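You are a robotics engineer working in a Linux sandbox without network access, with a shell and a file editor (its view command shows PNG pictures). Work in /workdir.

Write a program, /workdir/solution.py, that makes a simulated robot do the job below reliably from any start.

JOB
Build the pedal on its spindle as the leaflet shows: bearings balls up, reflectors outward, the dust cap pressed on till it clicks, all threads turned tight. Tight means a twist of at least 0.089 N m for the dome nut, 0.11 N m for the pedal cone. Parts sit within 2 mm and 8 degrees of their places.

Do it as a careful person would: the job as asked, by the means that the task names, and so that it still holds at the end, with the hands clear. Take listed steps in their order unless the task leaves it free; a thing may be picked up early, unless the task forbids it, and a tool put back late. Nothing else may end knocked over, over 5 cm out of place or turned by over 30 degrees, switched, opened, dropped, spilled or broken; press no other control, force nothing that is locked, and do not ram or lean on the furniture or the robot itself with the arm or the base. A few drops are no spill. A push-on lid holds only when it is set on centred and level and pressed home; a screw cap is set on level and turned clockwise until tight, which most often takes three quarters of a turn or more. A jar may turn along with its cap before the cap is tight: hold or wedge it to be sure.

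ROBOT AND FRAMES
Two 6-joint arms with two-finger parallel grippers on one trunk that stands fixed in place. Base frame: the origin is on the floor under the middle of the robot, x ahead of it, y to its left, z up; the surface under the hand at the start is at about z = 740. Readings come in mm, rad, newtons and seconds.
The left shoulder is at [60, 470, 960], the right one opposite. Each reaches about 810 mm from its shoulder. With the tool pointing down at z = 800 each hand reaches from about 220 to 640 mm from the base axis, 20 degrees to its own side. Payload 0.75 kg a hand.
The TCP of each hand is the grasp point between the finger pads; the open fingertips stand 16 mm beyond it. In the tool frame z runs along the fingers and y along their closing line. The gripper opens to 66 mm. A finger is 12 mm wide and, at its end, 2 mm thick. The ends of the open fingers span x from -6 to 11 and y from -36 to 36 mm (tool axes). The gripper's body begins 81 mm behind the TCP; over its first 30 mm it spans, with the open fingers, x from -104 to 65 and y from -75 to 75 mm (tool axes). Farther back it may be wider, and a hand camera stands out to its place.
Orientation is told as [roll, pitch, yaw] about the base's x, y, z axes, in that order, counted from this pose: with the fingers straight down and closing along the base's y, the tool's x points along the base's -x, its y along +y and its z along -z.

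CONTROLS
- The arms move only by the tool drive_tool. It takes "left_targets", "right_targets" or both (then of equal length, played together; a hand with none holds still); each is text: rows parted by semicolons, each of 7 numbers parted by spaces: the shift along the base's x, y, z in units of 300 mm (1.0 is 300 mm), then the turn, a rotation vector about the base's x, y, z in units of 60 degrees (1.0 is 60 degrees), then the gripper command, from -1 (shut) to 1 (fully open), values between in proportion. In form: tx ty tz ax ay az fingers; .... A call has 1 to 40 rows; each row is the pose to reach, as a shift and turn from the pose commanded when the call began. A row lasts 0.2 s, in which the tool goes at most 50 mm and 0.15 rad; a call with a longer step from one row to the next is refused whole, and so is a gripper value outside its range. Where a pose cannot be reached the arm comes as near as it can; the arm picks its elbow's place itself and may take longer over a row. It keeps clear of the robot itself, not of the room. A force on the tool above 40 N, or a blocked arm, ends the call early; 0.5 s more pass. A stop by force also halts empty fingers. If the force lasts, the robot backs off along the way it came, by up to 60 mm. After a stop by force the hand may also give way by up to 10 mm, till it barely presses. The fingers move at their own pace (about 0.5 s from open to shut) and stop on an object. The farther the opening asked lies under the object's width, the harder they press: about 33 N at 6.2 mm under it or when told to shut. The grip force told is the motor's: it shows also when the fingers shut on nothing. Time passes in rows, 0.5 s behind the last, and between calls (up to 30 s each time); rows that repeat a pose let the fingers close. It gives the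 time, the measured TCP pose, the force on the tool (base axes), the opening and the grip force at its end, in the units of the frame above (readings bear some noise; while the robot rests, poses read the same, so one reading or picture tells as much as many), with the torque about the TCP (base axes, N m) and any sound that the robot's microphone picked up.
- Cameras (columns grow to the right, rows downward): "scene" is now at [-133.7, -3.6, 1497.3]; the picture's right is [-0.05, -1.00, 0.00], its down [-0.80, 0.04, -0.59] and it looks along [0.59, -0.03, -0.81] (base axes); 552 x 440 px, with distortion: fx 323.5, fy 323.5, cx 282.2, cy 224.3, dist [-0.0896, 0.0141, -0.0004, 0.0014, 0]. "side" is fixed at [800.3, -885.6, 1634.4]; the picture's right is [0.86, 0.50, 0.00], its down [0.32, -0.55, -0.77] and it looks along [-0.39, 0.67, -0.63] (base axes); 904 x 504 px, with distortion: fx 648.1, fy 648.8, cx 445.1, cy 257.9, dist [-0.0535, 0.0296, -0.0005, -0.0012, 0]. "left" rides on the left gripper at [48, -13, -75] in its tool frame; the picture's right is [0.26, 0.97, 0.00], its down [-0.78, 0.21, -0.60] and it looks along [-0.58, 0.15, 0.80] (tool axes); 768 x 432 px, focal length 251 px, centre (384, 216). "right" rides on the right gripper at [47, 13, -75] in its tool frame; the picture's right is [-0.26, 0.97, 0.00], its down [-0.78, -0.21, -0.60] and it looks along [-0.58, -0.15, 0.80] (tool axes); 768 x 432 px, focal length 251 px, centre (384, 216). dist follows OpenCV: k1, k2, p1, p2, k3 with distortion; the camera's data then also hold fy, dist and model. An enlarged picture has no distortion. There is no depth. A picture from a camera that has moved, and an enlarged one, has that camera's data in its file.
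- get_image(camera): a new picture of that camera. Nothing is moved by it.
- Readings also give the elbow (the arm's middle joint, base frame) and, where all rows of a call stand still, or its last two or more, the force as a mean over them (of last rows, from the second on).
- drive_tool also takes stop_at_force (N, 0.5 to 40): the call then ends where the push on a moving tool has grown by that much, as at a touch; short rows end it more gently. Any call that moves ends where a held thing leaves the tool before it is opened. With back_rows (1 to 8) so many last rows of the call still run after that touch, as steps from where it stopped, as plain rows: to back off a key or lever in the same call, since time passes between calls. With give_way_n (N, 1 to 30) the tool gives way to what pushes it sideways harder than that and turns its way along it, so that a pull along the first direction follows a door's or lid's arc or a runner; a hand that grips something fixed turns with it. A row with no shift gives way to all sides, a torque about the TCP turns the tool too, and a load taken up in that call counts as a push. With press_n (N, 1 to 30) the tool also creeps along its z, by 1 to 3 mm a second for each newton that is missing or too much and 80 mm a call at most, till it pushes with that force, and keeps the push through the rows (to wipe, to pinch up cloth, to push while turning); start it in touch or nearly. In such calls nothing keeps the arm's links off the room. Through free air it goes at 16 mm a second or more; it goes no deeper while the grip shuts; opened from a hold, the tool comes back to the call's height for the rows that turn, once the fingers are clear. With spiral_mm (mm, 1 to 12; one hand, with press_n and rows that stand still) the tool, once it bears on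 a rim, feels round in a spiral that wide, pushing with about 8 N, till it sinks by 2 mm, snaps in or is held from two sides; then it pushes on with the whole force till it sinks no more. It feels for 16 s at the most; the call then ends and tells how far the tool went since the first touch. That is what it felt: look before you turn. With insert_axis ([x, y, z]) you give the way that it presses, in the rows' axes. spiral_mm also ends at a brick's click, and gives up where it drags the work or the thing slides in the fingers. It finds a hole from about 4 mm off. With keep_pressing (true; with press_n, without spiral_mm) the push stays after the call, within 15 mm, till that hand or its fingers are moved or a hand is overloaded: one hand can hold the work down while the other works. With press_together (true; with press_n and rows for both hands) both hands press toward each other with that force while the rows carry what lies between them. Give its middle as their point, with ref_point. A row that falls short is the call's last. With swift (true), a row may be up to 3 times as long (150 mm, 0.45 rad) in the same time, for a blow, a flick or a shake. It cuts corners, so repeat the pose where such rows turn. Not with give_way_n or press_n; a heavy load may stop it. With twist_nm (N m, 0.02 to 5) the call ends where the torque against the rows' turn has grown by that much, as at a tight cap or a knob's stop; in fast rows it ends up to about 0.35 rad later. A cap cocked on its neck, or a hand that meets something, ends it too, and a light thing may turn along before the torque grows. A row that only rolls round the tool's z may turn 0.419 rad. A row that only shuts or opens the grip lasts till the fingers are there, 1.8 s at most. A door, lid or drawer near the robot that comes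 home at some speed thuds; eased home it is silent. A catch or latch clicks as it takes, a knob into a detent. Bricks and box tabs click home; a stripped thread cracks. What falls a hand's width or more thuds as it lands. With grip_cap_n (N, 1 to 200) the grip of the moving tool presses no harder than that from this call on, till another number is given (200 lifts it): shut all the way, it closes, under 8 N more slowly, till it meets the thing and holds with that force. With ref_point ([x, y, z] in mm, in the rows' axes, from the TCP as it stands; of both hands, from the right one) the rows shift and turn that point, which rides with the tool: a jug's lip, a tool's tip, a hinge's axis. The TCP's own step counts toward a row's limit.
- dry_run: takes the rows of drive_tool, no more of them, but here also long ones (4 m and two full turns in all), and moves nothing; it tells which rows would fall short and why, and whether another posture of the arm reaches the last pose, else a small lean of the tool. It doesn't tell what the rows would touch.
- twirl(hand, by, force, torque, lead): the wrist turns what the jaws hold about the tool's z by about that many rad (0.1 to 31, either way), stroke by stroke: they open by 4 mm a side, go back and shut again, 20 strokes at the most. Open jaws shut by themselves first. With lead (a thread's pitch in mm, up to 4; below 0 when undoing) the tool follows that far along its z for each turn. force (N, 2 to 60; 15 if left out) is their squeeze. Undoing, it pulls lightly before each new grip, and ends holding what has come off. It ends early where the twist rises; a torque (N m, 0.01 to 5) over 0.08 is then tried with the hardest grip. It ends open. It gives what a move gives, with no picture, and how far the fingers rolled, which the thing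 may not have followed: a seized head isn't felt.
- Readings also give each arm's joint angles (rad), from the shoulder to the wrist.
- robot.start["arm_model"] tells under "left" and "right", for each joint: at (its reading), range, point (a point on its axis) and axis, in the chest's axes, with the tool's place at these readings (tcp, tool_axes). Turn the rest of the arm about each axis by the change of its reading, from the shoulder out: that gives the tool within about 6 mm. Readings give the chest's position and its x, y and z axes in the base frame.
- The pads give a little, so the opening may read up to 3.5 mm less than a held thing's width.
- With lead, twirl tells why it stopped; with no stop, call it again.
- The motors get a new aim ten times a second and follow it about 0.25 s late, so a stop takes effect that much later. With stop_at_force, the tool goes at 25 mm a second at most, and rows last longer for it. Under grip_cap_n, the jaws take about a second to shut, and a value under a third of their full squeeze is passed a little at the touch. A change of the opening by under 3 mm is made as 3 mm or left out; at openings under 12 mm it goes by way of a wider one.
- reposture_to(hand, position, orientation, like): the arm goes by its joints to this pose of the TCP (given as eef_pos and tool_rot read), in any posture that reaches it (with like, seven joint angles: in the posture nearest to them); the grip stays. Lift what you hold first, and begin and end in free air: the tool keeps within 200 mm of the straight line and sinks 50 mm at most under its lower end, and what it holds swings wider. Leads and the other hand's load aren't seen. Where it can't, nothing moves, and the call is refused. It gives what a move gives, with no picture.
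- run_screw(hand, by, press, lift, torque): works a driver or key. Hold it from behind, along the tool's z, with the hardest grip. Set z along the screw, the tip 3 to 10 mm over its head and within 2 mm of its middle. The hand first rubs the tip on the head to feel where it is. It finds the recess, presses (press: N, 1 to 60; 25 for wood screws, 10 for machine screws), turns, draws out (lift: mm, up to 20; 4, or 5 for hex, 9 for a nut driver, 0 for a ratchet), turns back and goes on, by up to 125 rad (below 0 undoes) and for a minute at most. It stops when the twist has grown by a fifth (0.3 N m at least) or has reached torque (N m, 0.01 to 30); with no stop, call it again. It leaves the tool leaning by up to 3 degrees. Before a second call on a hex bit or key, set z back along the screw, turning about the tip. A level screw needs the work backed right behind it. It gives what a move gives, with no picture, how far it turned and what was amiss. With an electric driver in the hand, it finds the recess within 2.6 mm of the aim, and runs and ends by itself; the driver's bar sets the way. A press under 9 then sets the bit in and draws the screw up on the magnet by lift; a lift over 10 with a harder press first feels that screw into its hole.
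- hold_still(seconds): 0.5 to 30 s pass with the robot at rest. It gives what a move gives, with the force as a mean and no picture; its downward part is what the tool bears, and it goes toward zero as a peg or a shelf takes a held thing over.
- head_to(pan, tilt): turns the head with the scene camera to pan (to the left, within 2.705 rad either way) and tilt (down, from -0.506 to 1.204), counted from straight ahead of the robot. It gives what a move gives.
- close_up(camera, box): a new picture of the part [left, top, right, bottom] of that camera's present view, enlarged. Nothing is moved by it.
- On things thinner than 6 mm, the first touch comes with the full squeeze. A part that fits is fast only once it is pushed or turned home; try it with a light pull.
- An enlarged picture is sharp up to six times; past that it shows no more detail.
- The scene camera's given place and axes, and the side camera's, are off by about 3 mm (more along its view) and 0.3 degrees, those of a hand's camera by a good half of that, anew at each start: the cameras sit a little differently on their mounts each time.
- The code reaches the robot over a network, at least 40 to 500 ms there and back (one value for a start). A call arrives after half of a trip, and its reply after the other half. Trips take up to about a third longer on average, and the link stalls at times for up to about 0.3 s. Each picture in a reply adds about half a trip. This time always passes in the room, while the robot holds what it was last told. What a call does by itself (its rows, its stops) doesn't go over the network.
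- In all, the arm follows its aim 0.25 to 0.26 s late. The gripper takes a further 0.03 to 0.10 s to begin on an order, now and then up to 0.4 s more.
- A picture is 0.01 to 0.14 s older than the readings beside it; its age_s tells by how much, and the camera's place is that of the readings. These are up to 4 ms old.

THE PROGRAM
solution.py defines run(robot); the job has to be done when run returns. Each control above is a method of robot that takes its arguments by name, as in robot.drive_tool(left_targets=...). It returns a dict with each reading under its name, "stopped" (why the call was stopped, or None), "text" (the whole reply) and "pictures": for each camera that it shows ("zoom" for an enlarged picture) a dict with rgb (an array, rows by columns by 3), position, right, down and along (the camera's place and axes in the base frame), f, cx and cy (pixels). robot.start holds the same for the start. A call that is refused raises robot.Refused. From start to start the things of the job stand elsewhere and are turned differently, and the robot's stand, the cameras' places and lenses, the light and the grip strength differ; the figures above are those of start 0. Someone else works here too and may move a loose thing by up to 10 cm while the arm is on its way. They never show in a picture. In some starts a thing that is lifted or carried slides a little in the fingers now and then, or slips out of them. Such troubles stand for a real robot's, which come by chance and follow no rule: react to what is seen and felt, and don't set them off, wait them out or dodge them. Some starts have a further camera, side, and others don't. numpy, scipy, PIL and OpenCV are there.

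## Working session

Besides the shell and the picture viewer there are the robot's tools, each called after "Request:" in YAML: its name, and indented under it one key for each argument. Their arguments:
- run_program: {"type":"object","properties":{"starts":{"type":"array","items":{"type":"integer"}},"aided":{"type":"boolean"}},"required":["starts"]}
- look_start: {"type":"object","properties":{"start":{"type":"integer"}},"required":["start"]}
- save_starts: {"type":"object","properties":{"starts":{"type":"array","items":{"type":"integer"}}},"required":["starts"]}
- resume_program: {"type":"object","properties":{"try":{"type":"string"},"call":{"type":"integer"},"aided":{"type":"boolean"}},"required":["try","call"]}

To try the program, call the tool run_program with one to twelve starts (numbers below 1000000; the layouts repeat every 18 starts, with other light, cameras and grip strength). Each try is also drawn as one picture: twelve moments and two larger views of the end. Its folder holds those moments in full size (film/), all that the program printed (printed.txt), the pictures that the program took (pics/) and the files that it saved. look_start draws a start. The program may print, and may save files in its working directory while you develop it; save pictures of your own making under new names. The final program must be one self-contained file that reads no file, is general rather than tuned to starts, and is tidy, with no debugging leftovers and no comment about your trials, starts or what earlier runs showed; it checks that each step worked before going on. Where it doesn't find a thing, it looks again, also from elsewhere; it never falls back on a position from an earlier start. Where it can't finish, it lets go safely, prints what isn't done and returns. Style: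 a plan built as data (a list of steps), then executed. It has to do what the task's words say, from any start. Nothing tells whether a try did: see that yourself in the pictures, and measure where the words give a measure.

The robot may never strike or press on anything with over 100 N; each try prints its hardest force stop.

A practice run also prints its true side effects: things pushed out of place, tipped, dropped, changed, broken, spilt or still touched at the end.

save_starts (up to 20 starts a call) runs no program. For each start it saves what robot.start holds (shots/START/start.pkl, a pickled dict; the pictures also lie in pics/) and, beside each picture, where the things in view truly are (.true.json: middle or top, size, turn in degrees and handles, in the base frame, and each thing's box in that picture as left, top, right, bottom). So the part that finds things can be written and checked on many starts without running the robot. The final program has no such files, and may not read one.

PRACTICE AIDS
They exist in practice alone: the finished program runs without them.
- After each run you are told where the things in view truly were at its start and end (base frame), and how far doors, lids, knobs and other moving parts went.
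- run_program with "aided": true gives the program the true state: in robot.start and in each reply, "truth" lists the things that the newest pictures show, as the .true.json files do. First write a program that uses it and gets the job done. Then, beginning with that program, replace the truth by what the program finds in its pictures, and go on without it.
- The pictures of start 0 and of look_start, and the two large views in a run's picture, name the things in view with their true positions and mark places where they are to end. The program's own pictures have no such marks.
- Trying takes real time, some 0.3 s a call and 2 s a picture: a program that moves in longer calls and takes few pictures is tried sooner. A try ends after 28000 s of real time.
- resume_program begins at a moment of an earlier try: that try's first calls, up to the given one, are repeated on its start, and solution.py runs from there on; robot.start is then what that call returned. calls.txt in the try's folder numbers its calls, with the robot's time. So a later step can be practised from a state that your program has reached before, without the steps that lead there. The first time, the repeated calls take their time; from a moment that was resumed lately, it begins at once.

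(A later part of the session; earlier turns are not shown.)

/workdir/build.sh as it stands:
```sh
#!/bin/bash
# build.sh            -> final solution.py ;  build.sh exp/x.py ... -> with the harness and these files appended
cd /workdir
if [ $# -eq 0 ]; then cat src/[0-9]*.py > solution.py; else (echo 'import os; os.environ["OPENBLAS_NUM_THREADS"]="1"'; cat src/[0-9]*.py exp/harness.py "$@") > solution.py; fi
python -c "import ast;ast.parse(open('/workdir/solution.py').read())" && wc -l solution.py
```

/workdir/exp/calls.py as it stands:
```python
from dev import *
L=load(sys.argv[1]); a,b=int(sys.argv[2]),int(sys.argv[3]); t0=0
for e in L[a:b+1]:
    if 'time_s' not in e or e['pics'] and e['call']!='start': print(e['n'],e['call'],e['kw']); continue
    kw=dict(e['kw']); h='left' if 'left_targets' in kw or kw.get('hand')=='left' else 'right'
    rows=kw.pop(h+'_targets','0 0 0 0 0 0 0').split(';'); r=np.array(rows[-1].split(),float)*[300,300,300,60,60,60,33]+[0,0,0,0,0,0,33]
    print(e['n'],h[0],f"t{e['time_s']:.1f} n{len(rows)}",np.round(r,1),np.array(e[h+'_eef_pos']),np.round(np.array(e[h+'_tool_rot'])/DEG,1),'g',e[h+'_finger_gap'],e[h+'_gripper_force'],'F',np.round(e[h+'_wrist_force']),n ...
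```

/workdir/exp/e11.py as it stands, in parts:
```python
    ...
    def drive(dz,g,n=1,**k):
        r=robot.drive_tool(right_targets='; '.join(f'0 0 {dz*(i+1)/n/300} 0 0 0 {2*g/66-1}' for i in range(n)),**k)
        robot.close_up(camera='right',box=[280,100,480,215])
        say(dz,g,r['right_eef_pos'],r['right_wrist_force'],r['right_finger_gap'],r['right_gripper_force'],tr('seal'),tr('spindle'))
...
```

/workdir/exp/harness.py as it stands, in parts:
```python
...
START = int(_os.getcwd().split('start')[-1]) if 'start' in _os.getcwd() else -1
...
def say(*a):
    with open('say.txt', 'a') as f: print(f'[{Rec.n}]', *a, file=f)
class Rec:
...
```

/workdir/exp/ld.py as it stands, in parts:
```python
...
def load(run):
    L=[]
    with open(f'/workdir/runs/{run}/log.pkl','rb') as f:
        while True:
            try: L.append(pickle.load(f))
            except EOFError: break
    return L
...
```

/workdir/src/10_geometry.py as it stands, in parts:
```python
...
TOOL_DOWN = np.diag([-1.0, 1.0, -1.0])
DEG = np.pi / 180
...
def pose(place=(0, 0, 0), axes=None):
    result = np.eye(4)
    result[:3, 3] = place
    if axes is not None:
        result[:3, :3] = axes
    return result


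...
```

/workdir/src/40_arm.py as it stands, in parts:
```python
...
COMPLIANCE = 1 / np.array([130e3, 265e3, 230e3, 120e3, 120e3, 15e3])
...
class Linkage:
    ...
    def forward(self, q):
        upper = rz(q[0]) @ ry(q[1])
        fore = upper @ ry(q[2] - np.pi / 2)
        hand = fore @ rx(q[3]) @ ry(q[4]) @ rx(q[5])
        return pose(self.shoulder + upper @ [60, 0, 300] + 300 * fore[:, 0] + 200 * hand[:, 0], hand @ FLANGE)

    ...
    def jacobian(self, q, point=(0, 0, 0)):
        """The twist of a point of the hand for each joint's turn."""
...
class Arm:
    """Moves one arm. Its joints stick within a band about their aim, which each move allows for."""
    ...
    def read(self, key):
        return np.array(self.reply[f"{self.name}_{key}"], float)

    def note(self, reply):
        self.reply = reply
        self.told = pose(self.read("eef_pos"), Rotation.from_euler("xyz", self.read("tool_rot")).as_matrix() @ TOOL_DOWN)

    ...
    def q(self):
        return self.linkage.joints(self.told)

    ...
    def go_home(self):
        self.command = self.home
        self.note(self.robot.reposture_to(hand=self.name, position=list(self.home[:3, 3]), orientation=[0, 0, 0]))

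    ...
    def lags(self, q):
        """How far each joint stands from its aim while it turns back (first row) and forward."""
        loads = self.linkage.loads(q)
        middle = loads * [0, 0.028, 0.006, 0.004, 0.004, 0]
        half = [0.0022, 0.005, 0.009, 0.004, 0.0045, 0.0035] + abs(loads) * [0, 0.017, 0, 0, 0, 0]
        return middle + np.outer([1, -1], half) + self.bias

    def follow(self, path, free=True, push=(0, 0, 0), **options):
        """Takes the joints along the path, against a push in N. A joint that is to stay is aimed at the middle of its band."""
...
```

```bash
cd /workdir/exp && cat e4.py e5.py | cut -c1-220; python calls.py 016_start8 105 115 | cut -c1-160
```

```text
def run(robot):
    x=X(robot); t0=time.time(); out=open('texts.txt','w'); h='right'
    x.goto('right',(350,-400,1000),toolR(0))
    p0=np.array([560,-470,980.])
    r=x.call('reposture_to',hand=h,position=list(p0),orientation=[0,0,0]); x.cmd[h]=(p0,toolR(0))
    def show(tag):
        p,R=x.pose(h); q,Q=x.cmd[h]
        print(tag,x.last['time_s'],' '.join(f'{v:5.1f}' for v in [*(p-q),*(1000*logr(R@Q.T))]),'|',' '.join(f'{v:5.1f}' for v in x.last[h+'_wrist_force']),x.last[h+'_wrist_torque'],x.last['stopped'] or '',file=out)
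    def pre():
        x.goto(h,p0+[0,-10,40],toolR(0)); x.goto(h,p0,toolR(0),speed=8); show('pre')
    pre()
    for i in range(6): x.step(h); show('zero')
    for i in range(12): x.step(h,(0,0.1,-0.1)); show('0.1')
    for rep in range(2):
        pre()
        for i in range(12): x.step(h,(0,1,-1)); show('1')
    pre()
    for i in range(10): x.step(h,(0,1,-1),hold=3); show('1h')
    pre()
    for i in range(10): x.step(h,(0,1,-1),n=6); show('1n')
    pre()
    for i in range(10): x.step(h,(0,1,-1),stop_at_force=30); show('1f')
    pre()
    for i in range(10): x.step(h,(0,4,-4)); show('4')
    pre()
    for i in range(10): x.step(h,(0,0,-3)); show('z3')
    pre()
    r=x.step(h,press_n=3); show('press'); print(r['text'],file=out)
    x.step(h); show('zero')
    print(time.time()-t0)
def run(robot):
    x=X(robot); t0=time.time(); S=int(os.getcwd().split('start')[-1])
    x.goto('left',(350,400,1000),toolR(0)); x.goto('right',(350,-400,1000),toolR(0))
    q0={}
    for h,s in(('left',-1),('right',1)):
        p=np.array([590,-440*s,920.]); x.call('reposture_to',hand=h,position=list(p),orientation=[0,0,0]); x.cmd[h]=(p,toolR(0)); q0[h]=ik(p,toolR(0),h)
    data=[]
    def both(qs,n,hold,tag):
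        kw={}
        for h in qs:
            p,R=x.cmd[h]; q0=ik(p,R,h); rows=[]
            for k in list(range(1,n+1))+[n]*hold:
                P,Q=fk(q0+(qs[h]-q0)*k/n,h); rows.append(' '.join(f'{v:.7f}' for v in [*((P-p)/300),*(logr(Q@R.T)/(np.pi/3)),1]))
            kw[h+'_targets']=';'.join(rows); x.cmd[h]=(P,Q)
        r=x.call('drive_tool',**kw)
        data.append((tag,{h:(qs[h],ik(*x.pose(h),h),joints(x.last,h),x.last[h+'_eef_pos']) for h in qs}))
    E=np.eye(6)
    sets=[{'left':E[0],'right':E[4]},{'left':E[2],'right':E[1]}] if S==5 else [{'left':E[3],'right':E[5]},{'left':-E[1]+2*E[2]-E[4],'right':-E[2]}]
    for i,d in enumerate(sets):
        both({h:q0[h]-0.08*d[h] for h in q0},4,0,None)
        both(q0,8,0,None)
        for k in range(40): both({h:q0[h]+0.0005*k*d[h] for h in q0},1,0,i)
    pickle.dump((data,sets),open('data.pkl','wb'))
105 r t122.5 n1 [ -0.8  -2.4 -12.6  -1.8   1.   -0.   15. ] [309.7   8.7 890.4] [ 3.6  2.2 56.7] g 22.4 33.0 F [ 4. 10.  3.] 0.01  
106 r t123.3 n1 [ 0.4  1.5 -0.4  0.4 -0.3 -0.  15. ] [309.9   9.1 890.8] [ 3.6  2.1 56.7] g 22.4 32.7 F [ -8. -14.  -3.] -0.01  
107 r t124.0 n1 [ 0.   0.  -0.1 -0.   0.  -0.  15. ] [310.2   9.3 891.1] [ 3.6  2.1 56.7] g 22.4 32.5 F [ -8. -14.  -3.] 0.0  
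108 r t124.8 n1 [ 0.2 -0.1 -0.1 -0.1  0.  -0.  15. ] [310.2   9.3 891.1] [ 3.6  2.1 56.7] g 22.4 32.5 F [-3. -6. -1.] -0.04  
109 r t125.6 n1 [ 0.  -0.  -0.1 -0.   0.  -0.  15. ] [310.2   9.3 891.2] [ 3.6  2.1 56.7] g 22.4 32.9 F [-4. -7. -1.] -0.02  
110 r t126.3 n1 [ 0.  -0.  -0.1 -0.   0.  -0.  15. ] [310.2   9.3 891.2] [ 3.6  2.1 56.7] g 22.4 32.8 F [-4. -6.  0.] 0.02  
111 r t127.1 n1 [ 0.  -0.  -0.1 -0.   0.  -0.  15. ] [310.2   9.3 891.2] [ 3.6  2.1 56.7] g 22.4 32.9 F [-3. -6. -1.] -0.03  
112 r t127.9 n1 [ 0.  -0.  -0.1 -0.   0.  -0.  15. ] [310.2   9.3 891.2] [ 3.6  2.1 56.7] g 22.4 32.6 F [-4. -6. -1.] -0.01  
113 r t128.7 n1 [ 0.  -0.  -0.1 -0.   0.  -0.  15. ] [310.3   9.5 891.1] [ 3.6  2.  56.7] g 22.4 33.2 F [-3. -3.  2.] -0.01  
114 r t129.4 n1 [-0.  -0.  -0.1  0.  -0.   0.1 15. ] [310.3   9.5 891.1] [ 3.6  2.  56.7] g 22.4 32.7 F [-1. -3.  1.] 0.0  
115 r t130.2 n1 [ 0.  -0.  -0.1 -0.   0.  -0.  15. ] [310.3   9.5 891.1] [ 3.6  2.  56.7] g 22.4 32.6 F [-2. -2.  2.] 0.03  
```

```bash
cd /workdir && ls runs/008_start5 runs/009_start5; sed -n 1,46p runs/008_start5/texts.txt | cut -c1-110; cat exp/k2.py
```

```text
runs/008_start5:
calls.txt
film
film.png
log.pkl
pics
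printed.txt
solution.py
texts.txt

runs/009_start5:
calls.txt
data.pkl
film
film.png
log.pkl
pics
printed.txt
solution.py
pre 7.8  -0.8  -2.5  -4.8  -5.0  14.0   0.0 |   6.3  -1.1   6.5 [-0.05, 0.4, 0.02] 
zero 8.7  -0.8  -2.5  -4.9  -5.0  14.0   0.0 |   6.6  -0.5   5.3 [-0.04, 0.41, 0.04] 
zero 9.7  -0.8  -2.5  -4.9  -5.0  14.0   0.0 |   6.4  -0.5   5.5 [-0.05, 0.39, 0.05] 
zero 10.6  -0.8  -2.5  -4.9  -5.0  14.0   0.0 |   5.9  -1.3   4.7 [-0.04, 0.38, 0.0] 
zero 11.6  -0.8  -2.5  -4.9  -5.0  14.0   0.0 |   5.2  -1.3   6.5 [-0.09, 0.38, 0.0] 
zero 12.6  -0.8  -2.5  -4.9  -5.0  14.0   0.0 |   6.4  -1.0   5.1 [-0.08, 0.4, 0.01] 
zero 13.5  -0.8  -2.5  -4.9  -5.0  14.0   0.0 |   6.1  -0.7   4.9 [-0.05, 0.46, 0.05] 
0.1 14.5  -0.7  -2.2  -4.8  -5.0  14.0   0.0 |   2.8  -0.1   4.4 [-0.03, 0.38, 0.0] 
0.1 15.4  -0.7  -2.3  -4.7  -5.0  14.0   0.0 |   1.6   0.2   5.3 [-0.09, 0.42, 0.02] 
0.1 16.4  -0.5  -2.1  -5.0  -5.0  10.0   0.0 |   4.7  -0.9   6.9 [-0.09, 0.41, 0.02] 
0.1 17.3  -0.5  -2.2  -4.9  -5.0  10.0   0.0 |   5.2  -0.8   6.0 [-0.05, 0.44, 0.03] 
0.1 18.3  -0.5  -2.3  -4.8  -5.0  10.0   0.0 |   5.4  -0.9   5.1 [-0.07, 0.4, 0.03] 
0.1 19.3  -0.3  -1.1  -4.7  -5.0  10.0   0.0 |  -3.5  -1.1   1.7 [-0.07, 0.12, 0.05] 
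0.1 20.2  -0.7  -1.0  -5.2  -5.0  14.0   0.0 |   6.3  -0.5   4.4 [-0.05, 0.39, 0.0] 
0.1 21.2  -0.8  -1.1  -5.1  -5.0  14.0   0.0 |   0.0  -1.1   3.4 [-0.06, 0.34, 0.0] 
0.1 22.1  -0.6  -0.9  -5.0  -5.0  12.0  -2.0 |   4.2   0.0   3.9 [-0.05, 0.4, 0.03] 
0.1 23.1  -0.6  -1.0  -5.0  -5.0  12.0  -2.0 |   5.0  -0.8   4.2 [-0.04, 0.41, 0.08] 
0.1 24.0  -1.1  -1.2  -6.2  -5.0  16.0  -2.0 |   8.3  -0.5   4.9 [-0.08, 0.4, -0.01] 
0.1 25.0  -1.1  -1.0  -6.2  -5.0  16.0  -2.0 |   3.6  -0.1   4.0 [-0.07, 0.4, 0.07] 
pre 28.1  -0.8  -1.6  -6.0  -5.0  16.0   0.0 |   7.7  -1.1   5.4 [-0.06, 0.38, 0.02] 
1 29.2  -0.5  -1.3  -5.8  -5.0  14.0   0.0 |   3.8   0.8   3.8 [-0.04, 0.29, 0.01] 
1 30.2  -0.5  -1.9  -4.8  -5.0  14.0  -2.0 |   3.3  -0.8   4.8 [-0.06, 0.41, 0.0] 
1 31.1   0.1  -1.5  -4.1  -5.0  11.0  -2.0 |   4.8  -0.4   5.5 [-0.06, 0.36, 0.0] 
1 32.1  -0.6  -1.4  -4.9  -5.0  12.0  -2.0 |  -0.2  -1.1   3.4 [-0.06, 0.35, 0.04] 
1 33.1   0.1  -1.4  -4.0  -5.0  11.0  -2.0 |   4.7  -0.4   5.0 [-0.07, 0.39, 0.03] 
1 34.0  -0.2  -1.1  -3.0  -5.0  11.0  -2.0 |   0.1  -0.6   3.8 [-0.05, 0.36, 0.05] 
1 35.0   0.1  -2.0  -3.2  -5.0   9.0  -2.0 |   3.7  -0.3   5.3 [-0.06, 0.4, 0.02] 
1 35.9  -0.6  -1.8  -3.8  -5.0  12.0   0.0 |   4.3  -0.6   5.4 [-0.07, 0.41, 0.06] 
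1 36.9  -0.1  -1.6  -3.1  -5.0  11.0   0.0 |   4.3   0.7   6.5 [-0.06, 0.38, 0.03] 
1 37.8  -0.6  -1.3  -4.9  -5.0  12.0   0.0 |   4.0  -0.9   5.2 [-0.07, 0.35, 0.03] 
1 38.8  -0.4  -2.1  -3.9  -5.0  11.0   0.0 |   4.2  -1.1   5.4 [-0.05, 0.38, 0.03] 
1 39.7  -0.1  -1.6  -3.2  -5.0   9.0   0.0 |   3.7  -0.1   5.5 [-0.03, 0.37, 0.02] 
pre 42.8   0.3  -1.3  -7.5  -5.0  19.0   0.0 |   8.7  -1.2   5.8 [-0.02, 0.4, 0.04] 
1 43.8   0.3  -2.2  -6.8  -5.0  18.0   0.0 |   9.0  -0.9   4.3 [-0.05, 0.41, 0.03] 
1 44.7   0.2  -1.4  -8.2  -5.0  19.0  -1.0 |   9.6  -1.6   4.9 [-0.06, 0.4, 0.0] 
1 45.7  -0.1  -0.7  -7.5  -5.0  19.0  -1.0 |   5.1  -0.8   4.8 [-0.07, 0.37, 0.06] 
1 46.6   0.2  -1.5  -6.9  -5.0  18.0  -2.0 |   7.7  -1.6   5.6 [-0.08, 0.38, 0.02] 
1 47.6  -0.3  -1.7  -8.3  -5.0  19.0  -1.0 |   9.4  -0.7   4.5 [-0.07, 0.4, 0.01] 
1 48.5  -0.1  -1.2  -7.4  -5.0  19.0  -1.0 |   7.4  -0.4   4.4 [-0.03, 0.38, 0.0] 
1 49.5   0.1  -2.1  -6.9  -5.0  17.0  -2.0 |   7.1   0.0   4.4 [-0.06, 0.41, 0.04] 
1 50.4  -0.7  -1.9  -8.6  -5.0  21.0   0.1 |   8.3  -0.6   4.4 [-0.05, 0.41, 0.04] 
1 51.4  -0.5  -1.5  -7.7  -5.0  19.0   0.0 |   8.6  -1.2   4.1 [-0.02, 0.41, 0.01] 
1 52.3  -0.1  -1.3  -7.1  -5.0  17.0   0.0 |   8.0  -0.6   5.6 [-0.07, 0.4, 0.05] 
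1 53.3  -0.1  -1.9  -7.3  -5.0  17.0   0.0 |   7.6   0.1   5.5 [-0.04, 0.4, 0.02] 
1 54.2  -0.4  -1.4  -7.8  -5.0  17.0   0.0 |   8.0  -1.0   5.1 [-0.05, 0.36, 0.06] 
pre 57.3   0.1  -2.0  -8.0  -5.0  21.0   0.1 |   8.8  -0.9   5.4 [-0.06, 0.37, 0.0] 
from dev import *
D={0:[],1:[],2:[]}
for s in range(18):
    L=load(RUNS[s])
    for h,st,es in hand_views(L):
        P=[]
        for e in es:
            d=list(e['pics'].values())[0]; u,_,vt=np.linalg.svd(np.array([d['right'],d['down'],d['along']]).T); P.append(pose(d['position'],u@vt)@inverse(MOUNT[h]))
        T=toolpose(st,h)
        if h=='left':
            D[int(st[h+'_finger_gap']<50)].append(difference(inverse(T)@P[0],np.eye(4)))
            if len(P)>1: D[2].append(difference(inverse(P[0])@P[1],np.eye(4)))
for k,v in D.items(): v=np.array(v)*[1,1,1,1e3,1e3,1e3]; print(k,len(v),v.mean(0),v.std(0),abs(v).max(0))
print({k:v for k,v in d.items() if k!='png'}); print(st['text'])
```

```bash
cd /workdir && cat > exp/e12.py <<'E'
def run(robot):
    robot=Rec(robot); arm=Arm(robot,'right'); arm.go_home()
    arm.home=pose((590,-470,920),TOOL_DOWN); arm.go_home(); arm.follow([arm.q],free=False)
    def call(tag,rows,**k):
        r=robot.drive_tool(right_targets='; '.join(' '.join(f'{v/300:.7f}' for v in row)+' 0 0 0 1' for row in rows),**k); arm.note(r)
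        w=np.r_[arm.read('wrist_force'),1000*arm.read('wrist_torque')]
        say(tag,r['right_eef_pos'],r['right_wrist_force'],np.round(w@arm.linkage.jacobian(arm.q)*COMPLIANCE*1e3,1))
    Z=(0,0,0)
    for i in range(3): call('zero',[Z]*8)
    for i in range(8): call('outback',[(0,0,2)]+[Z]*8)
    for d in (0.03,0.08,0.2,1.0):
        for i in range(8): call(f'alt{d}',[(0,0,d*(-1)**i)]*8)
E
./build.sh exp/e12.py
```

```text
1956 solution.py
```

Request:
run_program:
  starts: [5]
  aided: true

```text
start 5: the program ran to its end; ended at 108 s after 46 calls; force stops 0; side effects: none; picture: runs/018_start5/film.png
truly, at the start (base frame, mm): pedal spindle middle [477.0, 121.0, 805.0], turned -22.0 degrees; blue seal middle [467.0, -68.0, 758.0], turned -77.0 degrees; pedal bearing middle [480.0, -123.0, 760.0], turned -77.0 degrees; studded end plate middle [584.0, 470.0, 785.0], turned 47.0 degrees; pedal barrel middle [491.0, 278.0, 782.0], turned 11.0 degrees; rubber tread block middle [499.0, 322.0, 782.0], turned -117.0 degrees; amber reflector middle [612.0, -175.0, 779.0], turned -77.0 degrees; rubber tread block middle [464.0, 371.0, 782.0], turned 103.0 degrees; amber reflector middle [623.0, -221.0, 779.0], turned -77.0 degrees; outer end plate middle [411.0, 428.0, 762.0], turned -81.0 degrees; pedal washer middle [494.0, -182.0, 759.0], turned -77.0 degrees; pedal washer middle [506.0, -235.0, 759.0], turned -77.0 degrees; pedal bearing middle [550.0, -163.0, 760.0], turned -77.0 degrees; dome nut middle [579.0, -138.0, 756.0], turned -100.0 degrees; dome nut middle [522.0, -92.0, 756.0], turned 27.0 degrees; pedal cone middle [608.0, -269.0, 750.0], turned 7.0 degrees
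truly, at the end (base frame, mm): pedal spindle middle [477.0, 121.0, 805.0], turned -22.0 degrees; blue seal middle [467.0, -68.0, 758.0], turned -77.0 degrees; pedal bearing middle [480.0, -123.0, 760.0], turned -77.0 degrees; studded end plate middle [584.0, 470.0, 785.0], turned 47.0 degrees; pedal barrel middle [491.0, 278.0, 782.0], turned 11.0 degrees; rubber tread block middle [499.0, 322.0, 782.0], turned -117.0 degrees; amber reflector middle [612.0, -175.0, 779.0], turned -77.0 degrees; rubber tread block middle [464.0, 371.0, 782.0], turned 103.0 degrees; amber reflector middle [623.0, -221.0, 779.0], turned -77.0 degrees; outer end plate middle [411.0, 428.0, 762.0], turned -81.0 degrees; pedal washer middle [494.0, -182.0, 759.0], turned -77.0 degrees; pedal washer middle [506.0, -235.0, 759.0], turned -77.0 degrees; pedal bearing middle [550.0, -163.0, 760.0], turned -77.0 degrees; dome nut middle [579.0, -138.0, 756.0], turned -100.0 degrees; dome nut middle [522.0, -92.0, 756.0], turned 27.0 degrees; pedal cone middle [608.0, -269.0, 750.0], turned 7.0 degrees
```

```bash
cd /workdir && cat runs/018_start5/say.txt | grep -v '!' | cut -c1-130;  grep '!' runs/018_start5/say.txt | head -3
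```

```text
[4] zero [587.3, -470.8, 913.6] [7.7, 0.2, 0.2] [  0.6  -0.6  -7.1   0.8 -10.3   2. ]
[5] zero [587.3, -470.8, 913.6] [7.9, 0.4, 1.6] [  1.2  -3.6  -9.3   1.2 -11.    4. ]
[6] zero [587.3, -470.8, 913.6] [7.9, -0.2, 0.4] [ -0.8  -1.1  -7.6  -0.4 -10.7   0.7]
[7] outback [587.3, -470.8, 913.6] [9.3, -0.3, 1.0] [ -1.4  -2.6 -10.   -0.2 -13.3   2. ]
[8] outback [587.6, -470.8, 913.6] [12.2, 0.4, 2.8] [  1.7  -6.2 -14.8   0.9 -17.    0. ]
[9] outback [587.6, -470.8, 913.6] [7.8, -0.2, 0.2] [ -1.   -0.6  -7.2   0.2 -10.5   2. ]
[10] outback [587.8, -470.7, 912.8] [5.8, -0.2, -0.7] [-0.6  1.3 -4.2  0.1 -7.7 -1.4]
[11] outback [587.8, -470.7, 912.8] [7.3, -0.6, -0.8] [ -2.3   1.   -5.9  -0.7 -10.6  -0.7]
[12] outback [587.8, -470.7, 912.8] [6.8, -0.3, -0.2] [-1.4 -0.2 -6.2  0.1 -9.9  2. ]
[13] outback [587.9, -470.7, 912.8] [10.8, -0.9, 1.5] [ -3.6  -3.4 -11.6  -1.5 -14.5   0.1]
[14] outback [587.9, -470.7, 912.8] [4.0, -0.2, -0.5] [-0.9  0.6 -3.3 -0.1 -6.   0.6]
[15] alt0.03 [587.9, -470.7, 912.8] [3.5, -0.2, -0.7] [-0.7  1.1 -2.5 -0.3 -5.2 -0.7]
[16] alt0.03 [587.9, -470.7, 912.8] [3.8, -1.1, -0.1] [-4.7 -0.1 -3.4 -1.4 -5.4  2. ]
[17] alt0.03 [587.9, -470.7, 912.8] [4.0, 0.1, -0.2] [ 0.3  0.  -3.6  0.3 -5.9  1.3]
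[18] alt0.03 [587.9, -470.7, 912.9] [4.5, 0.1, -0.2] [ 0.5  0.  -4.   0.2 -6.6 -0.7]
[19] alt0.03 [587.9, -470.7, 912.9] [4.2, 0.2, -1.2] [ 0.8  1.9 -2.6  0.4 -6.4 -0. ]
[20] alt0.03 [587.9, -470.7, 912.9] [3.8, -0.2, -0.4] [-0.9  0.5 -3.1  0.1 -5.6  0.6]
[21] alt0.03 [587.9, -470.7, 912.9] [3.5, 0.1, -1.5] [ 0.6  2.6 -1.5  0.6 -5.4 -1.4]
[22] alt0.03 [587.9, -470.7, 912.9] [3.7, -0.1, -1.4] [-0.2  2.6 -1.6 -0.1 -5.2 -1.3]
[23] alt0.08 [587.9, -470.7, 912.9] [3.8, -0.2, -1.0] [-0.6  1.7 -2.4 -0.  -5.6 -2. ]
[24] alt0.08 [587.9, -470.7, 912.9] [3.8, -0.5, -1.0] [-2.2  1.7 -2.4 -0.5 -5.6  1.3]
[25] alt0.08 [587.9, -470.7, 912.9] [3.5, 0.0, -1.3] [ 0.   2.3 -1.7  0.  -5.1  0. ]
[26] alt0.08 [587.9, -470.7, 912.9] [4.7, 0.4, -0.5] [ 1.5  0.5 -4.   0.9 -7.2  1.3]
[27] alt0.08 [587.9, -470.7, 912.9] [5.5, -0.5, -0.4] [-2.1  0.1 -5.  -0.8 -8.5  0.7]
[28] alt0.08 [587.9, -470.7, 912.9] [3.5, 0.3, -1.9] [ 1.2  3.5 -0.9  0.8 -5.1  0.6]
[29] alt0.08 [587.9, -470.7, 912.9] [2.9, -0.2, -0.8] [-0.8  1.3 -1.8 -0.3 -4.4  0. ]
[30] alt0.08 [587.9, -470.7, 912.9] [3.9, 1.1, 0.2] [ 4.7 -0.8 -4.   1.9 -5.7 -2. ]
[31] alt0.2 [587.9, -470.7, 912.9] [3.8, -0.6, -0.7] [-2.6  0.9 -2.9 -0.9 -5.9  2. ]
[32] alt0.2 [587.9, -470.7, 912.9] [3.5, 0.0, -2.0] [ 0.1  3.6 -0.9  0.2 -5.3 -0.7]
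[33] alt0.2 [587.9, -470.7, 912.9] [3.9, 0.7, -1.4] [ 2.8  2.5 -1.9  1.7 -5.7  0.6]
[34] alt0.2 [587.9, -470.7, 912.9] [3.6, -0.7, -0.7] [-2.8  1.  -2.6 -0.9 -5.4 -0. ]
[35] alt0.2 [587.9, -470.7, 912.9] [5.0, 0.5, -0.5] [ 1.8  0.4 -4.3  1.2 -7.6  2. ]
[36] alt0.2 [587.9, -470.7, 912.9] [4.2, 0.2, -0.7] [ 0.9  0.8 -3.4  0.  -6.7 -0.6]
[37] alt0.2 [587.9, -470.7, 912.9] [4.0, 0.2, -1.5] [ 0.9  2.5 -2.1  0.5 -6.2 -0.7]
[38] alt0.2 [587.9, -470.7, 912.9] [3.7, -0.3, -0.1] [-1.4 -0.1 -3.4 -0.2 -5.4  2. ]
[39] alt1.0 [588.0, -470.7, 912.9] [14.7, -0.7, 0.5] [ -2.8  -3.3 -15.8  -0.8 -23.7  -0. ]
[40] alt1.0 [587.7, -470.7, 912.6] [16.5, -0.8, 1.6] [ -3.2  -4.7 -17.9  -1.3 -24.3   0.1]
[41] alt1.0 [587.6, -470.7, 912.6] [3.8, -0.5, -1.3] [-2.1  1.8 -2.5 -1.  -6.7  0.7]
[42] alt1.0 [587.7, -470.6, 912.6] [7.2, -0.3, 0.1] [ -0.9  -0.7  -6.8  -0.1 -10.2  -2.7]
[43] alt1.0 [587.6, -470.6, 912.6] [3.0, 0.0, -1.3] [-0.1  2.1 -1.5 -0.1 -5.   0.7]
[44] alt1.0 [587.7, -470.6, 912.6] [8.8, 0.3, 0.0] [  1.5  -0.6  -8.2   0.8 -12.5  -2. ]
[45] alt1.0 [587.6, -470.6, 912.6] [2.7, 0.2, -1.0] [ 1.   1.4 -1.7  0.6 -4.8 -1.4]
[46] alt1.0 [587.7, -470.6, 912.6] [8.3, 0.2, 0.3] [  0.7  -1.1  -8.1   0.8 -11.7   1.3]
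```

```bash
cd /workdir && python - <<'E'
import pickle,numpy as np,cv2
im=np.full((8*130,6*200,3),255,np.uint8); r=0
for s in (5,14):
    data,sets=pickle.load(open(f'runs/009_start{s}/data.pkl','rb'))
    for i,d in enumerate(sets):
        for h in d:
            D=[x[1][h] for x in data if x[0]==i]
            c=np.array([x[0] for x in D]); q=np.array([x[1] for x in D])
            for j in range(6):
                for v,col in (((c-c[0])[:,j],(200,200,200)),((q-q[0])[:,j],(0,0,200))):
                    p=np.c_[j*200+np.arange(40)*4.7,r*130+65-(v-(c-c[0])[:,j].mean())*1e3*5]
                    cv2.polylines(im,[np.int32(p)],False,col,1,cv2.LINE_AA)
            cv2.putText(im,str(d[h]),(2,r*130+12),0,.4,(0,0,0)); r+=1
cv2.imwrite('v/t.png',im)
E
```

```text
(no output)
```

View /workdir/v/t.png

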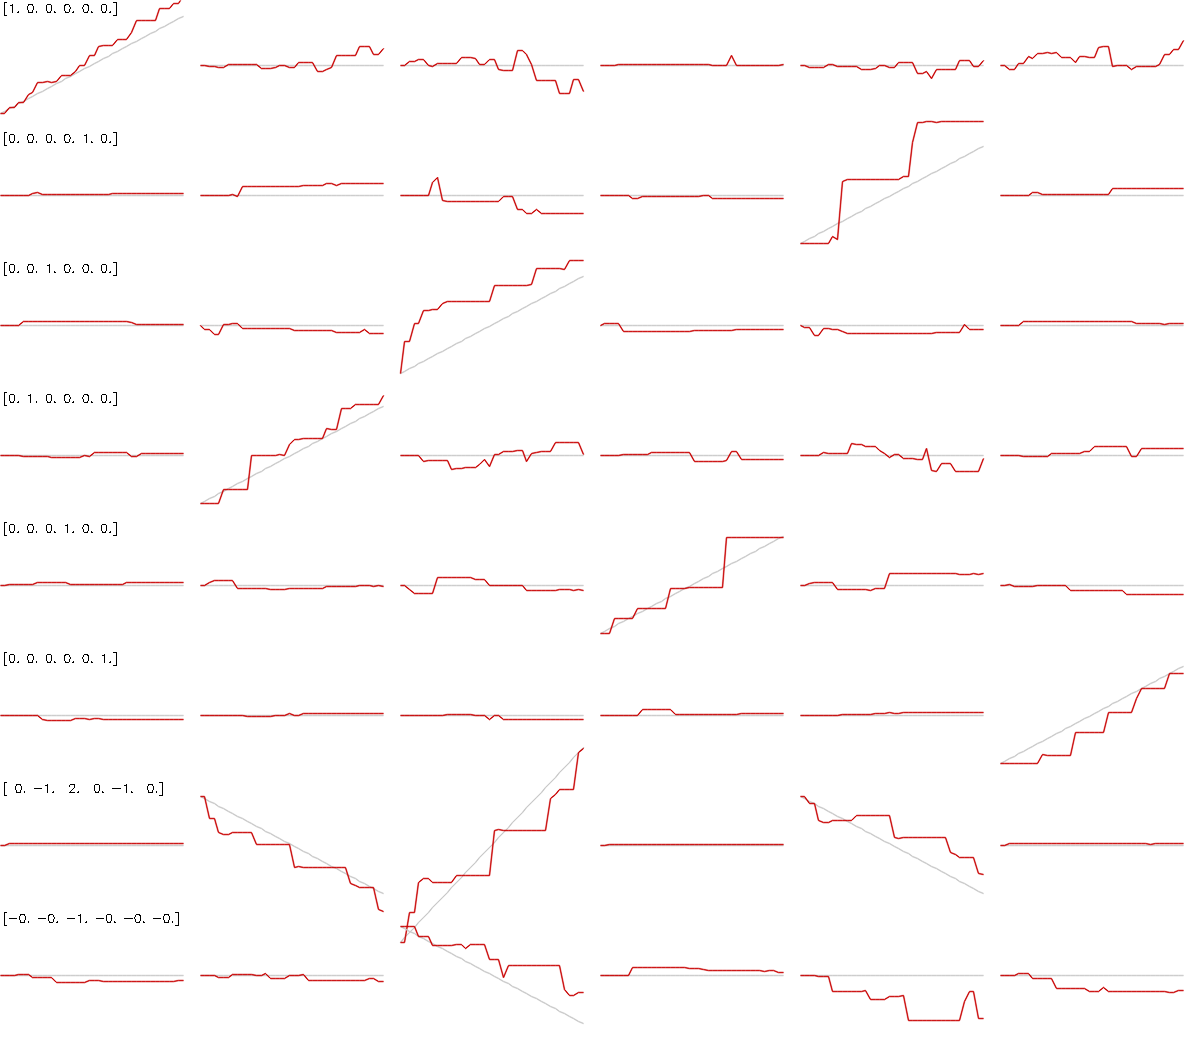

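```bash
cd /workdir && python - <<'E'
rows=[l.split() for l in open('runs/008_start5/texts.txt') if '|' in l and l.split()[0] in('pre','1','1h','1n','1f','4','z3')]
for col,name in((2,'x'),(3,'y'),(4,'z'),(9,'fx')):
    print(name); line=''
    for r in rows:
        if r[0]=='pre': print(line); line=''
        line+=f'{r[col]:>6}'
    print(line)
E
```

```text
x

  -0.8
  -0.8  -0.5  -0.5   0.1  -0.6   0.1  -0.2   0.1  -0.6  -0.1  -0.6  -0.4  -0.1
   0.3   0.3   0.2  -0.1   0.2  -0.3  -0.1   0.1  -0.7  -0.5  -0.1  -0.1  -0.4
   0.1  -0.6  -0.3   0.1  -0.9  -0.6  -0.3   0.0  -1.0  -0.6  -0.5
  -0.6  -0.8  -0.5  -0.2   0.1  -0.5  -1.1  -1.1  -1.0  -0.6  -0.4
  -0.5  -0.1  -0.6  -0.3  -0.4  -0.2   0.1   0.5  -0.1  -0.9  -0.6
  -0.7  -1.6  -0.9  -0.4  -1.3  -1.1  -1.0  -1.3  -0.8  -1.1  -0.9
  -0.7  -0.5  -0.1  -1.0  -0.3  -1.1  -0.5  -0.7  -0.7  -1.0  -1.3
  -0.5
y

  -2.5
  -1.6  -1.3  -1.9  -1.5  -1.4  -1.4  -1.1  -2.0  -1.8  -1.6  -1.3  -2.1  -1.6
  -1.3  -2.2  -1.4  -0.7  -1.5  -1.7  -1.2  -2.1  -1.9  -1.5  -1.3  -1.9  -1.4
  -2.0  -1.2  -1.0  -1.8  -1.4  -1.2  -1.3  -1.1  -1.7  -1.5  -1.2
  -0.8  -1.2  -1.8  -1.9  -1.3  -2.3  -2.6  -2.3  -1.9  -1.6  -2.1
  -1.6  -2.2  -1.7  -2.4  -2.2  -2.1  -1.6  -1.8  -2.3  -1.5  -2.1
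  -1.5  -1.7  -2.0  -2.0  -1.9  -1.8  -2.0  -1.5  -1.6  -1.9  -2.2
  -2.1  -1.8  -1.4  -1.2  -1.2  -1.0  -0.9  -1.0  -1.2  -0.9  -1.2
  -1.9
z

  -4.8
  -6.0  -5.8  -4.8  -4.1  -4.9  -4.0  -3.0  -3.2  -3.8  -3.1  -4.9  -3.9  -3.2
  -7.5  -6.8  -8.2  -7.5  -6.9  -8.3  -7.4  -6.9  -8.6  -7.7  -7.1  -7.3  -7.8
  -8.0  -9.7  -8.9  -8.2  -9.7  -8.6  -7.9  -7.8  -8.6  -8.3  -8.1
  -8.9 -10.1  -9.3  -8.5  -7.8  -8.7  -9.9  -9.6  -9.1  -8.6  -7.6
  -9.5  -8.5  -9.5  -8.6  -8.8  -7.9  -7.5  -7.3  -8.5  -8.8  -8.4
  -9.7 -10.2  -9.0  -7.4  -8.4  -6.9  -5.0  -4.4  -2.1  -3.3  -2.2
 -12.6 -11.2 -10.9 -12.6 -10.6 -11.5  -9.9  -9.5  -9.0  -8.3  -8.6
 -11.4
fx

   6.3
   7.7   3.8   3.3   4.8  -0.2   4.7   0.1   3.7   4.3   4.3   4.0   4.2   3.7
   8.7   9.0   9.6   5.1   7.7   9.4   7.4   7.1   8.3   8.6   8.0   7.6   8.0
   8.8  10.5   6.8   9.2  10.2   8.0   8.9   9.2   9.9   9.0   4.5
  10.1   9.4   6.3   0.8   8.0   5.7  10.0   9.8   9.7   3.5   6.6
  10.2   9.9  10.4   9.2   7.0   8.8   8.0   7.5   8.3   5.8   8.8
  11.2  13.2  10.2   8.5   8.5   7.9   6.1   4.4   3.9   3.5   2.7
  13.3  12.8  11.3  12.3   6.7  11.8  10.0   9.4  10.0   9.3   9.2
  12.4
```

```bash
cd /workdir && cat > exp/e12.py <<'E'
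def run(robot):
    robot=Rec(robot); arm=Arm(robot,'right'); arm.go_home()
    arm.home=pose((590,-470,920),TOOL_DOWN); arm.go_home(); arm.follow([arm.q],free=False)
    def call(row):
        r=robot.drive_tool(right_targets=' '.join(f'{v:.8f}' for v in np.array(row)/np.repeat([300,60*DEG],3))+' 1'); arm.note(r)
        return [*r['right_eef_pos'],*r['right_wrist_force']]
    out=[]
    axis,step={5:(0,0.06),14:(1,0.06),23:(2,0.2),32:(4,0.0003)}[START]
    for sg in [1]*15+[-1]*30+[1]*30+[-1]*15: out.append([sg,*call(np.eye(6)[axis]*step*sg)])
    np.save('out.npy',out)
E
./build.sh exp/e12.py
```

```text
1954 solution.py
```

Request:
run_program:
  starts: [5,14,23,32]
  aided: true

```text
start 5: the program ran to its end; ended at 91 s after 93 calls; force stops 0; side effects: none; picture: runs/019_start5/film.png
truly, at the start (base frame, mm): pedal spindle middle [477.0, 121.0, 805.0], turned -22.0 degrees; blue seal middle [467.0, -68.0, 758.0], turned -77.0 degrees; pedal bearing middle [480.0, -123.0, 760.0], turned -77.0 degrees; studded end plate middle [584.0, 470.0, 785.0], turned 47.0 degrees; pedal barrel middle [491.0, 278.0, 782.0], turned 11.0 degrees; rubber tread block middle [499.0, 322.0, 782.0], turned -117.0 degrees; amber reflector middle [612.0, -175.0, 779.0], turned -77.0 degrees; rubber tread block middle [464.0, 371.0, 782.0], turned 103.0 degrees; amber reflector middle [623.0, -221.0, 779.0], turned -77.0 degrees; outer end plate middle [411.0, 428.0, 762.0], turned -81.0 degrees; pedal washer middle [494.0, -182.0, 759.0], turned -77.0 degrees; pedal washer middle [506.0, -235.0, 759.0], turned -77.0 degrees; pedal bearing middle [550.0, -163.0, 760.0], turned -77.0 degrees; dome nut middle [579.0, -138.0, 756.0], turned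 -100.0 degrees; dome nut middle [522.0, -92.0, 756.0], turned 27.0 degrees; pedal cone middle [608.0, -269.0, 750.0], turned 7.0 degrees
truly, at the end (base frame, mm): pedal spindle middle [477.0, 121.0, 805.0], turned -22.0 degrees; blue seal middle [467.0, -68.0, 758.0], turned -77.0 degrees; pedal bearing middle [480.0, -123.0, 760.0], turned -77.0 degrees; studded end plate middle [584.0, 470.0, 785.0], turned 47.0 degrees; pedal barrel middle [491.0, 278.0, 782.0], turned 11.0 degrees; rubber tread block middle [499.0, 322.0, 782.0], turned -117.0 degrees; amber reflector middle [612.0, -175.0, 779.0], turned -77.0 degrees; rubber tread block middle [464.0, 371.0, 782.0], turned 103.0 degrees; amber reflector middle [623.0, -221.0, 779.0], turned -77.0 degrees; outer end plate middle [411.0, 428.0, 762.0], turned -81.0 degrees; pedal washer middle [494.0, -182.0, 759.0], turned -77.0 degrees; pedal washer middle [506.0, -235.0, 759.0], turned -77.0 degrees; pedal bearing middle [550.0, -163.0, 760.0], turned -77.0 degrees; dome nut middle [579.0, -138.0, 756.0], turned -100.0 degrees; dome nut middle [522.0, -92.0, 756.0], turned 27.0 degrees; pedal cone middle [608.0, -269.0, 750.0], turned 7.0 degrees

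start 14: the program ran to its end; ended at 75 s after 93 calls; force stops 0; side effects: none; picture: runs/019_start14/film.png
truly, at the start (base frame, mm): pedal spindle middle [483.0, 64.0, 805.0], turned 59.0 degrees; blue seal middle [449.0, -99.0, 758.0], turned -76.0 degrees; pedal bearing middle [463.0, -154.0, 760.0], turned -76.0 degrees; studded end plate middle [511.0, 379.0, 789.0], turned 9.0 degrees; pedal barrel middle [462.0, 285.0, 782.0], turned -100.0 degrees; rubber tread block middle [416.0, 297.0, 782.0], turned -127.0 degrees; amber reflector middle [596.0, -203.0, 779.0], turned -76.0 degrees; rubber tread block middle [378.0, 235.0, 782.0], turned 35.0 degrees; amber reflector middle [607.0, -250.0, 779.0], turned -76.0 degrees; outer end plate middle [356.0, 346.0, 762.0], turned -76.0 degrees; pedal washer middle [477.0, -212.0, 759.0], turned -76.0 degrees; pedal washer middle [491.0, -266.0, 759.0], turned -76.0 degrees; pedal bearing middle [533.0, -193.0, 760.0], turned -76.0 degrees; dome nut middle [501.0, -116.0, 756.0], turned 40.0 degrees; dome nut middle [527.0, -149.0, 756.0], turned 25.0 degrees; pedal cone middle [530.0, -317.0, 744.0], turned 125.0 degrees
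truly, at the end (base frame, mm): pedal spindle middle [483.0, 64.0, 805.0], turned 59.0 degrees; blue seal middle [449.0, -99.0, 758.0], turned -76.0 degrees; pedal bearing middle [463.0, -154.0, 760.0], turned -76.0 degrees; studded end plate middle [511.0, 379.0, 789.0], turned 9.0 degrees; pedal barrel middle [462.0, 285.0, 782.0], turned -100.0 degrees; rubber tread block middle [416.0, 297.0, 782.0], turned -127.0 degrees; amber reflector middle [596.0, -203.0, 779.0], turned -76.0 degrees; rubber tread block middle [378.0, 235.0, 782.0], turned 35.0 degrees; amber reflector middle [607.0, -250.0, 779.0], turned -76.0 degrees; outer end plate middle [356.0, 346.0, 762.0], turned -76.0 degrees; pedal washer middle [477.0, -212.0, 759.0], turned -76.0 degrees; pedal washer middle [491.0, -266.0, 759.0], turned -76.0 degrees; pedal bearing middle [533.0, -193.0, 760.0], turned -76.0 degrees; dome nut middle [501.0, -116.0, 756.0], turned 40.0 degrees; dome nut middle [527.0, -149.0, 756.0], turned 25.0 degrees; pedal cone middle [530.0, -317.0, 744.0], turned 125.0 degrees

start 23: the program ran to its end; ended at 80 s after 93 calls; force stops 0; side effects: none; picture: runs/019_start23/film.png
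truly, at the start (base frame, mm): pedal spindle middle [477.0, 121.0, 805.0], turned -22.0 degrees; blue seal middle [467.0, -67.0, 758.0], turned -77.0 degrees; pedal bearing middle [480.0, -123.0, 760.0], turned -77.0 degrees; studded end plate middle [584.0, 470.0, 785.0], turned 47.0 degrees; pedal barrel middle [491.0, 278.0, 782.0], turned 11.0 degrees; rubber tread block middle [498.0, 322.0, 782.0], turned -117.0 degrees; amber reflector middle [612.0, -174.0, 779.0], turned -77.0 degrees; rubber tread block middle [464.0, 371.0, 782.0], turned 103.0 degrees; amber reflector middle [623.0, -221.0, 779.0], turned -77.0 degrees; outer end plate middle [411.0, 428.0, 762.0], turned -81.0 degrees; pedal washer middle [494.0, -181.0, 759.0], turned -77.0 degrees; pedal washer middle [506.0, -235.0, 759.0], turned -77.0 degrees; pedal bearing middle [550.0, -163.0, 760.0], turned -77.0 degrees; dome nut middle [579.0, -138.0, 756.0], turned -100.0 degrees; dome nut middle [522.0, -92.0, 756.0], turned 27.0 degrees; pedal cone middle [608.0, -269.0, 750.0], turned 7.0 degrees
truly, at the end (base frame, mm): pedal spindle middle [477.0, 121.0, 805.0], turned -22.0 degrees; blue seal middle [467.0, -67.0, 758.0], turned -77.0 degrees; pedal bearing middle [480.0, -123.0, 760.0], turned -77.0 degrees; studded end plate middle [584.0, 470.0, 785.0], turned 47.0 degrees; pedal barrel middle [491.0, 278.0, 782.0], turned 11.0 degrees; rubber tread block middle [498.0, 322.0, 782.0], turned -117.0 degrees; amber reflector middle [612.0, -174.0, 779.0], turned -77.0 degrees; rubber tread block middle [464.0, 371.0, 782.0], turned 103.0 degrees; amber reflector middle [623.0, -221.0, 779.0], turned -77.0 degrees; outer end plate middle [411.0, 428.0, 762.0], turned -81.0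 degrees; pedal washer middle [494.0, -181.0, 759.0], turned -77.0 degrees; pedal washer middle [506.0, -235.0, 759.0], turned -77.0 degrees; pedal bearing middle [550.0, -163.0, 760.0], turned -77.0 degrees; dome nut middle [579.0, -138.0, 756.0], turned -100.0 degrees; dome nut middle [522.0, -92.0, 756.0], turned 27.0 degrees; pedal cone middle [608.0, -269.0, 750.0], turned 7.0 degrees

start 32: the program ran to its end; ended at 73 s after 93 calls; force stops 0; side effects: none; picture: runs/019_start32/film.png
truly, at the start (base frame, mm): pedal spindle middle [483.0, 64.0, 805.0], turned 59.0 degrees; blue seal middle [449.0, -99.0, 758.0], turned -76.0 degrees; pedal bearing middle [463.0, -154.0, 760.0], turned -76.0 degrees; studded end plate middle [511.0, 379.0, 789.0], turned 9.0 degrees; pedal barrel middle [462.0, 285.0, 782.0], turned -100.0 degrees; rubber tread block middle [416.0, 297.0, 782.0], turned -127.0 degrees; amber reflector middle [596.0, -203.0, 779.0], turned -76.0 degrees; rubber tread block middle [378.0, 235.0, 782.0], turned 35.0 degrees; amber reflector middle [607.0, -250.0, 779.0], turned -76.0 degrees; outer end plate middle [356.0, 346.0, 762.0], turned -76.0 degrees; pedal washer middle [477.0, -212.0, 759.0], turned -76.0 degrees; pedal washer middle [491.0, -265.0, 759.0], turned -76.0 degrees; pedal bearing middle [534.0, -193.0, 760.0], turned -76.0 degrees; dome nut middle [501.0, -116.0, 756.0], turned 40.0 degrees; dome nut middle [527.0, -149.0, 756.0], turned 25.0 degrees; pedal cone middle [530.0, -317.0, 744.0], turned 125.0 degrees
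truly, at the end (base frame, mm): pedal spindle middle [483.0, 64.0, 805.0], turned 59.0 degrees; blue seal middle [449.0, -99.0, 758.0], turned -76.0 degrees; pedal bearing middle [463.0, -154.0, 760.0], turned -76.0 degrees; studded end plate middle [511.0, 379.0, 789.0], turned 9.0 degrees; pedal barrel middle [462.0, 285.0, 782.0], turned -100.0 degrees; rubber tread block middle [416.0, 297.0, 782.0], turned -127.0 degrees; amber reflector middle [596.0, -203.0, 779.0], turned -76.0 degrees; rubber tread block middle [378.0, 235.0, 782.0], turned 35.0 degrees; amber reflector middle [607.0, -250.0, 779.0], turned -76.0 degrees; outer end plate middle [356.0, 346.0, 762.0], turned -76.0 degrees; pedal washer middle [477.0, -212.0, 759.0], turned -76.0 degrees; pedal washer middle [491.0, -265.0, 759.0], turned -76.0 degrees; pedal bearing middle [534.0, -193.0, 760.0], turned -76.0 degrees; dome nut middle [501.0, -116.0, 756.0], turned 40.0 degrees; dome nut middle [527.0, -149.0, 756.0], turned 25.0 degrees; pedal cone middle [530.0, -317.0, 744.0], turned 125.0 degrees
```

```bash
cd /workdir && python - <<'E'
import numpy as np,cv2
im=np.full((4*170,1100,3),255,np.uint8)
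for r,s in enumerate((5,14,23,32)):
    o=np.load(f'runs/019_start{s}/out.npy')
    def pl(x0,v,c): cv2.polylines(im,[np.int32(np.c_[x0+np.arange(len(v))*6,r*170+85-v])],False,c,1,cv2.LINE_AA)
    for x0 in(0,550): pl(x0,np.cumsum(o[:,0])*4,(190,190,190))
    pl(0,o[:,4]*4,(0,0,220))
    for j,c in enumerate(((0,0,220),(0,150,0),(220,0,0))): pl(550,(o[:,1+j]-o[0,1+j])*40,c)
cv2.imwrite('v/t.png',im)
E
```

```text
(no output)
```

View /workdir/v/t.png

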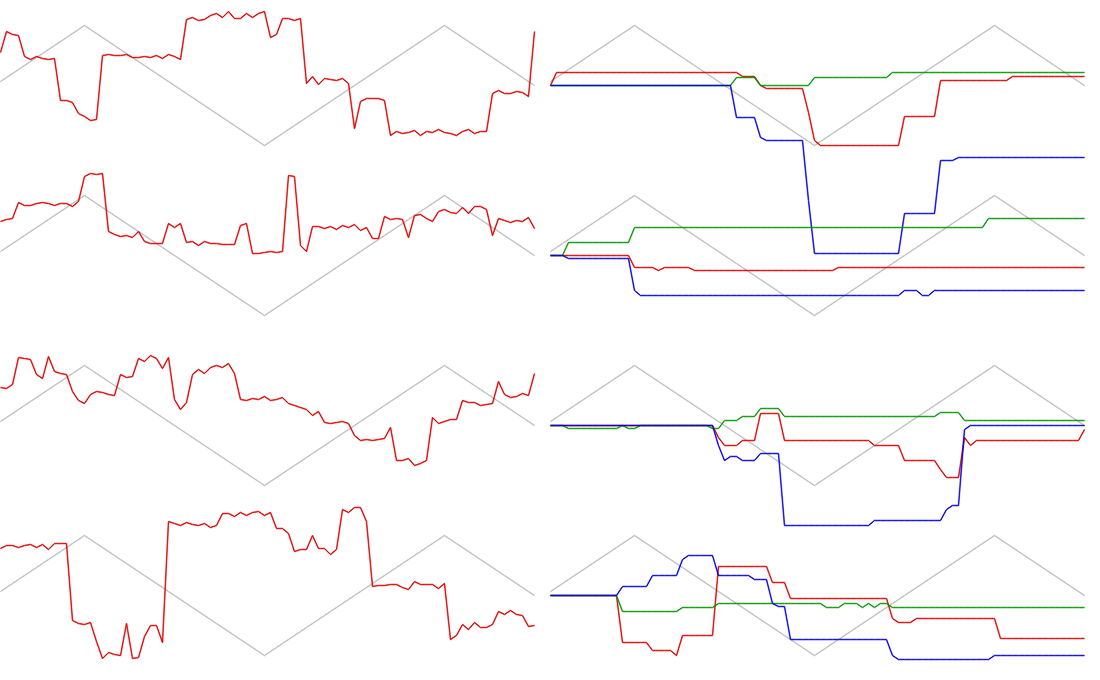

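```bash
cd /workdir && cat > exp/e12.py <<'E'
def run(robot):
    robot=Rec(robot); arm=Arm(robot,'right'); arm.go_home(); lk=arm.linkage
    arm.home=pose((580,-470,900),TOOL_DOWN); arm.go_home(); arm.follow([arm.q],free=False)
    rnd=np.random.default_rng(1); E=np.eye(6); out=[]
    for j,size in ((0,0.002),(4,0.005),(3,0.005),(2,0.003),(1,0.003)):
        for sg in (1,-1):
            for k in range(24):
                mode=k%3; q=arm.q; lg=arm.lags(q); mid=q-lg.mean(0); aim=mid.copy(); step=sg*size*rnd.uniform(0.8,1.6)
                aim[j]=q[j]+step-lg[int(sg>0),j]
                rows=[[mid,aim],[mid,aim+0.008*E[1]*(-sg if j==1 else 1),aim],[mid,aim-(aim-mid)*1.4,aim]][mode]
                arm.drive([lk.forward(r) for r in rows]); out.append([j,sg,mode,step,*(arm.q-q),*arm.told[:3,3]])
    np.save('out.npy',out)
E
./build.sh exp/e12.py
```

```text
1956 solution.py
```

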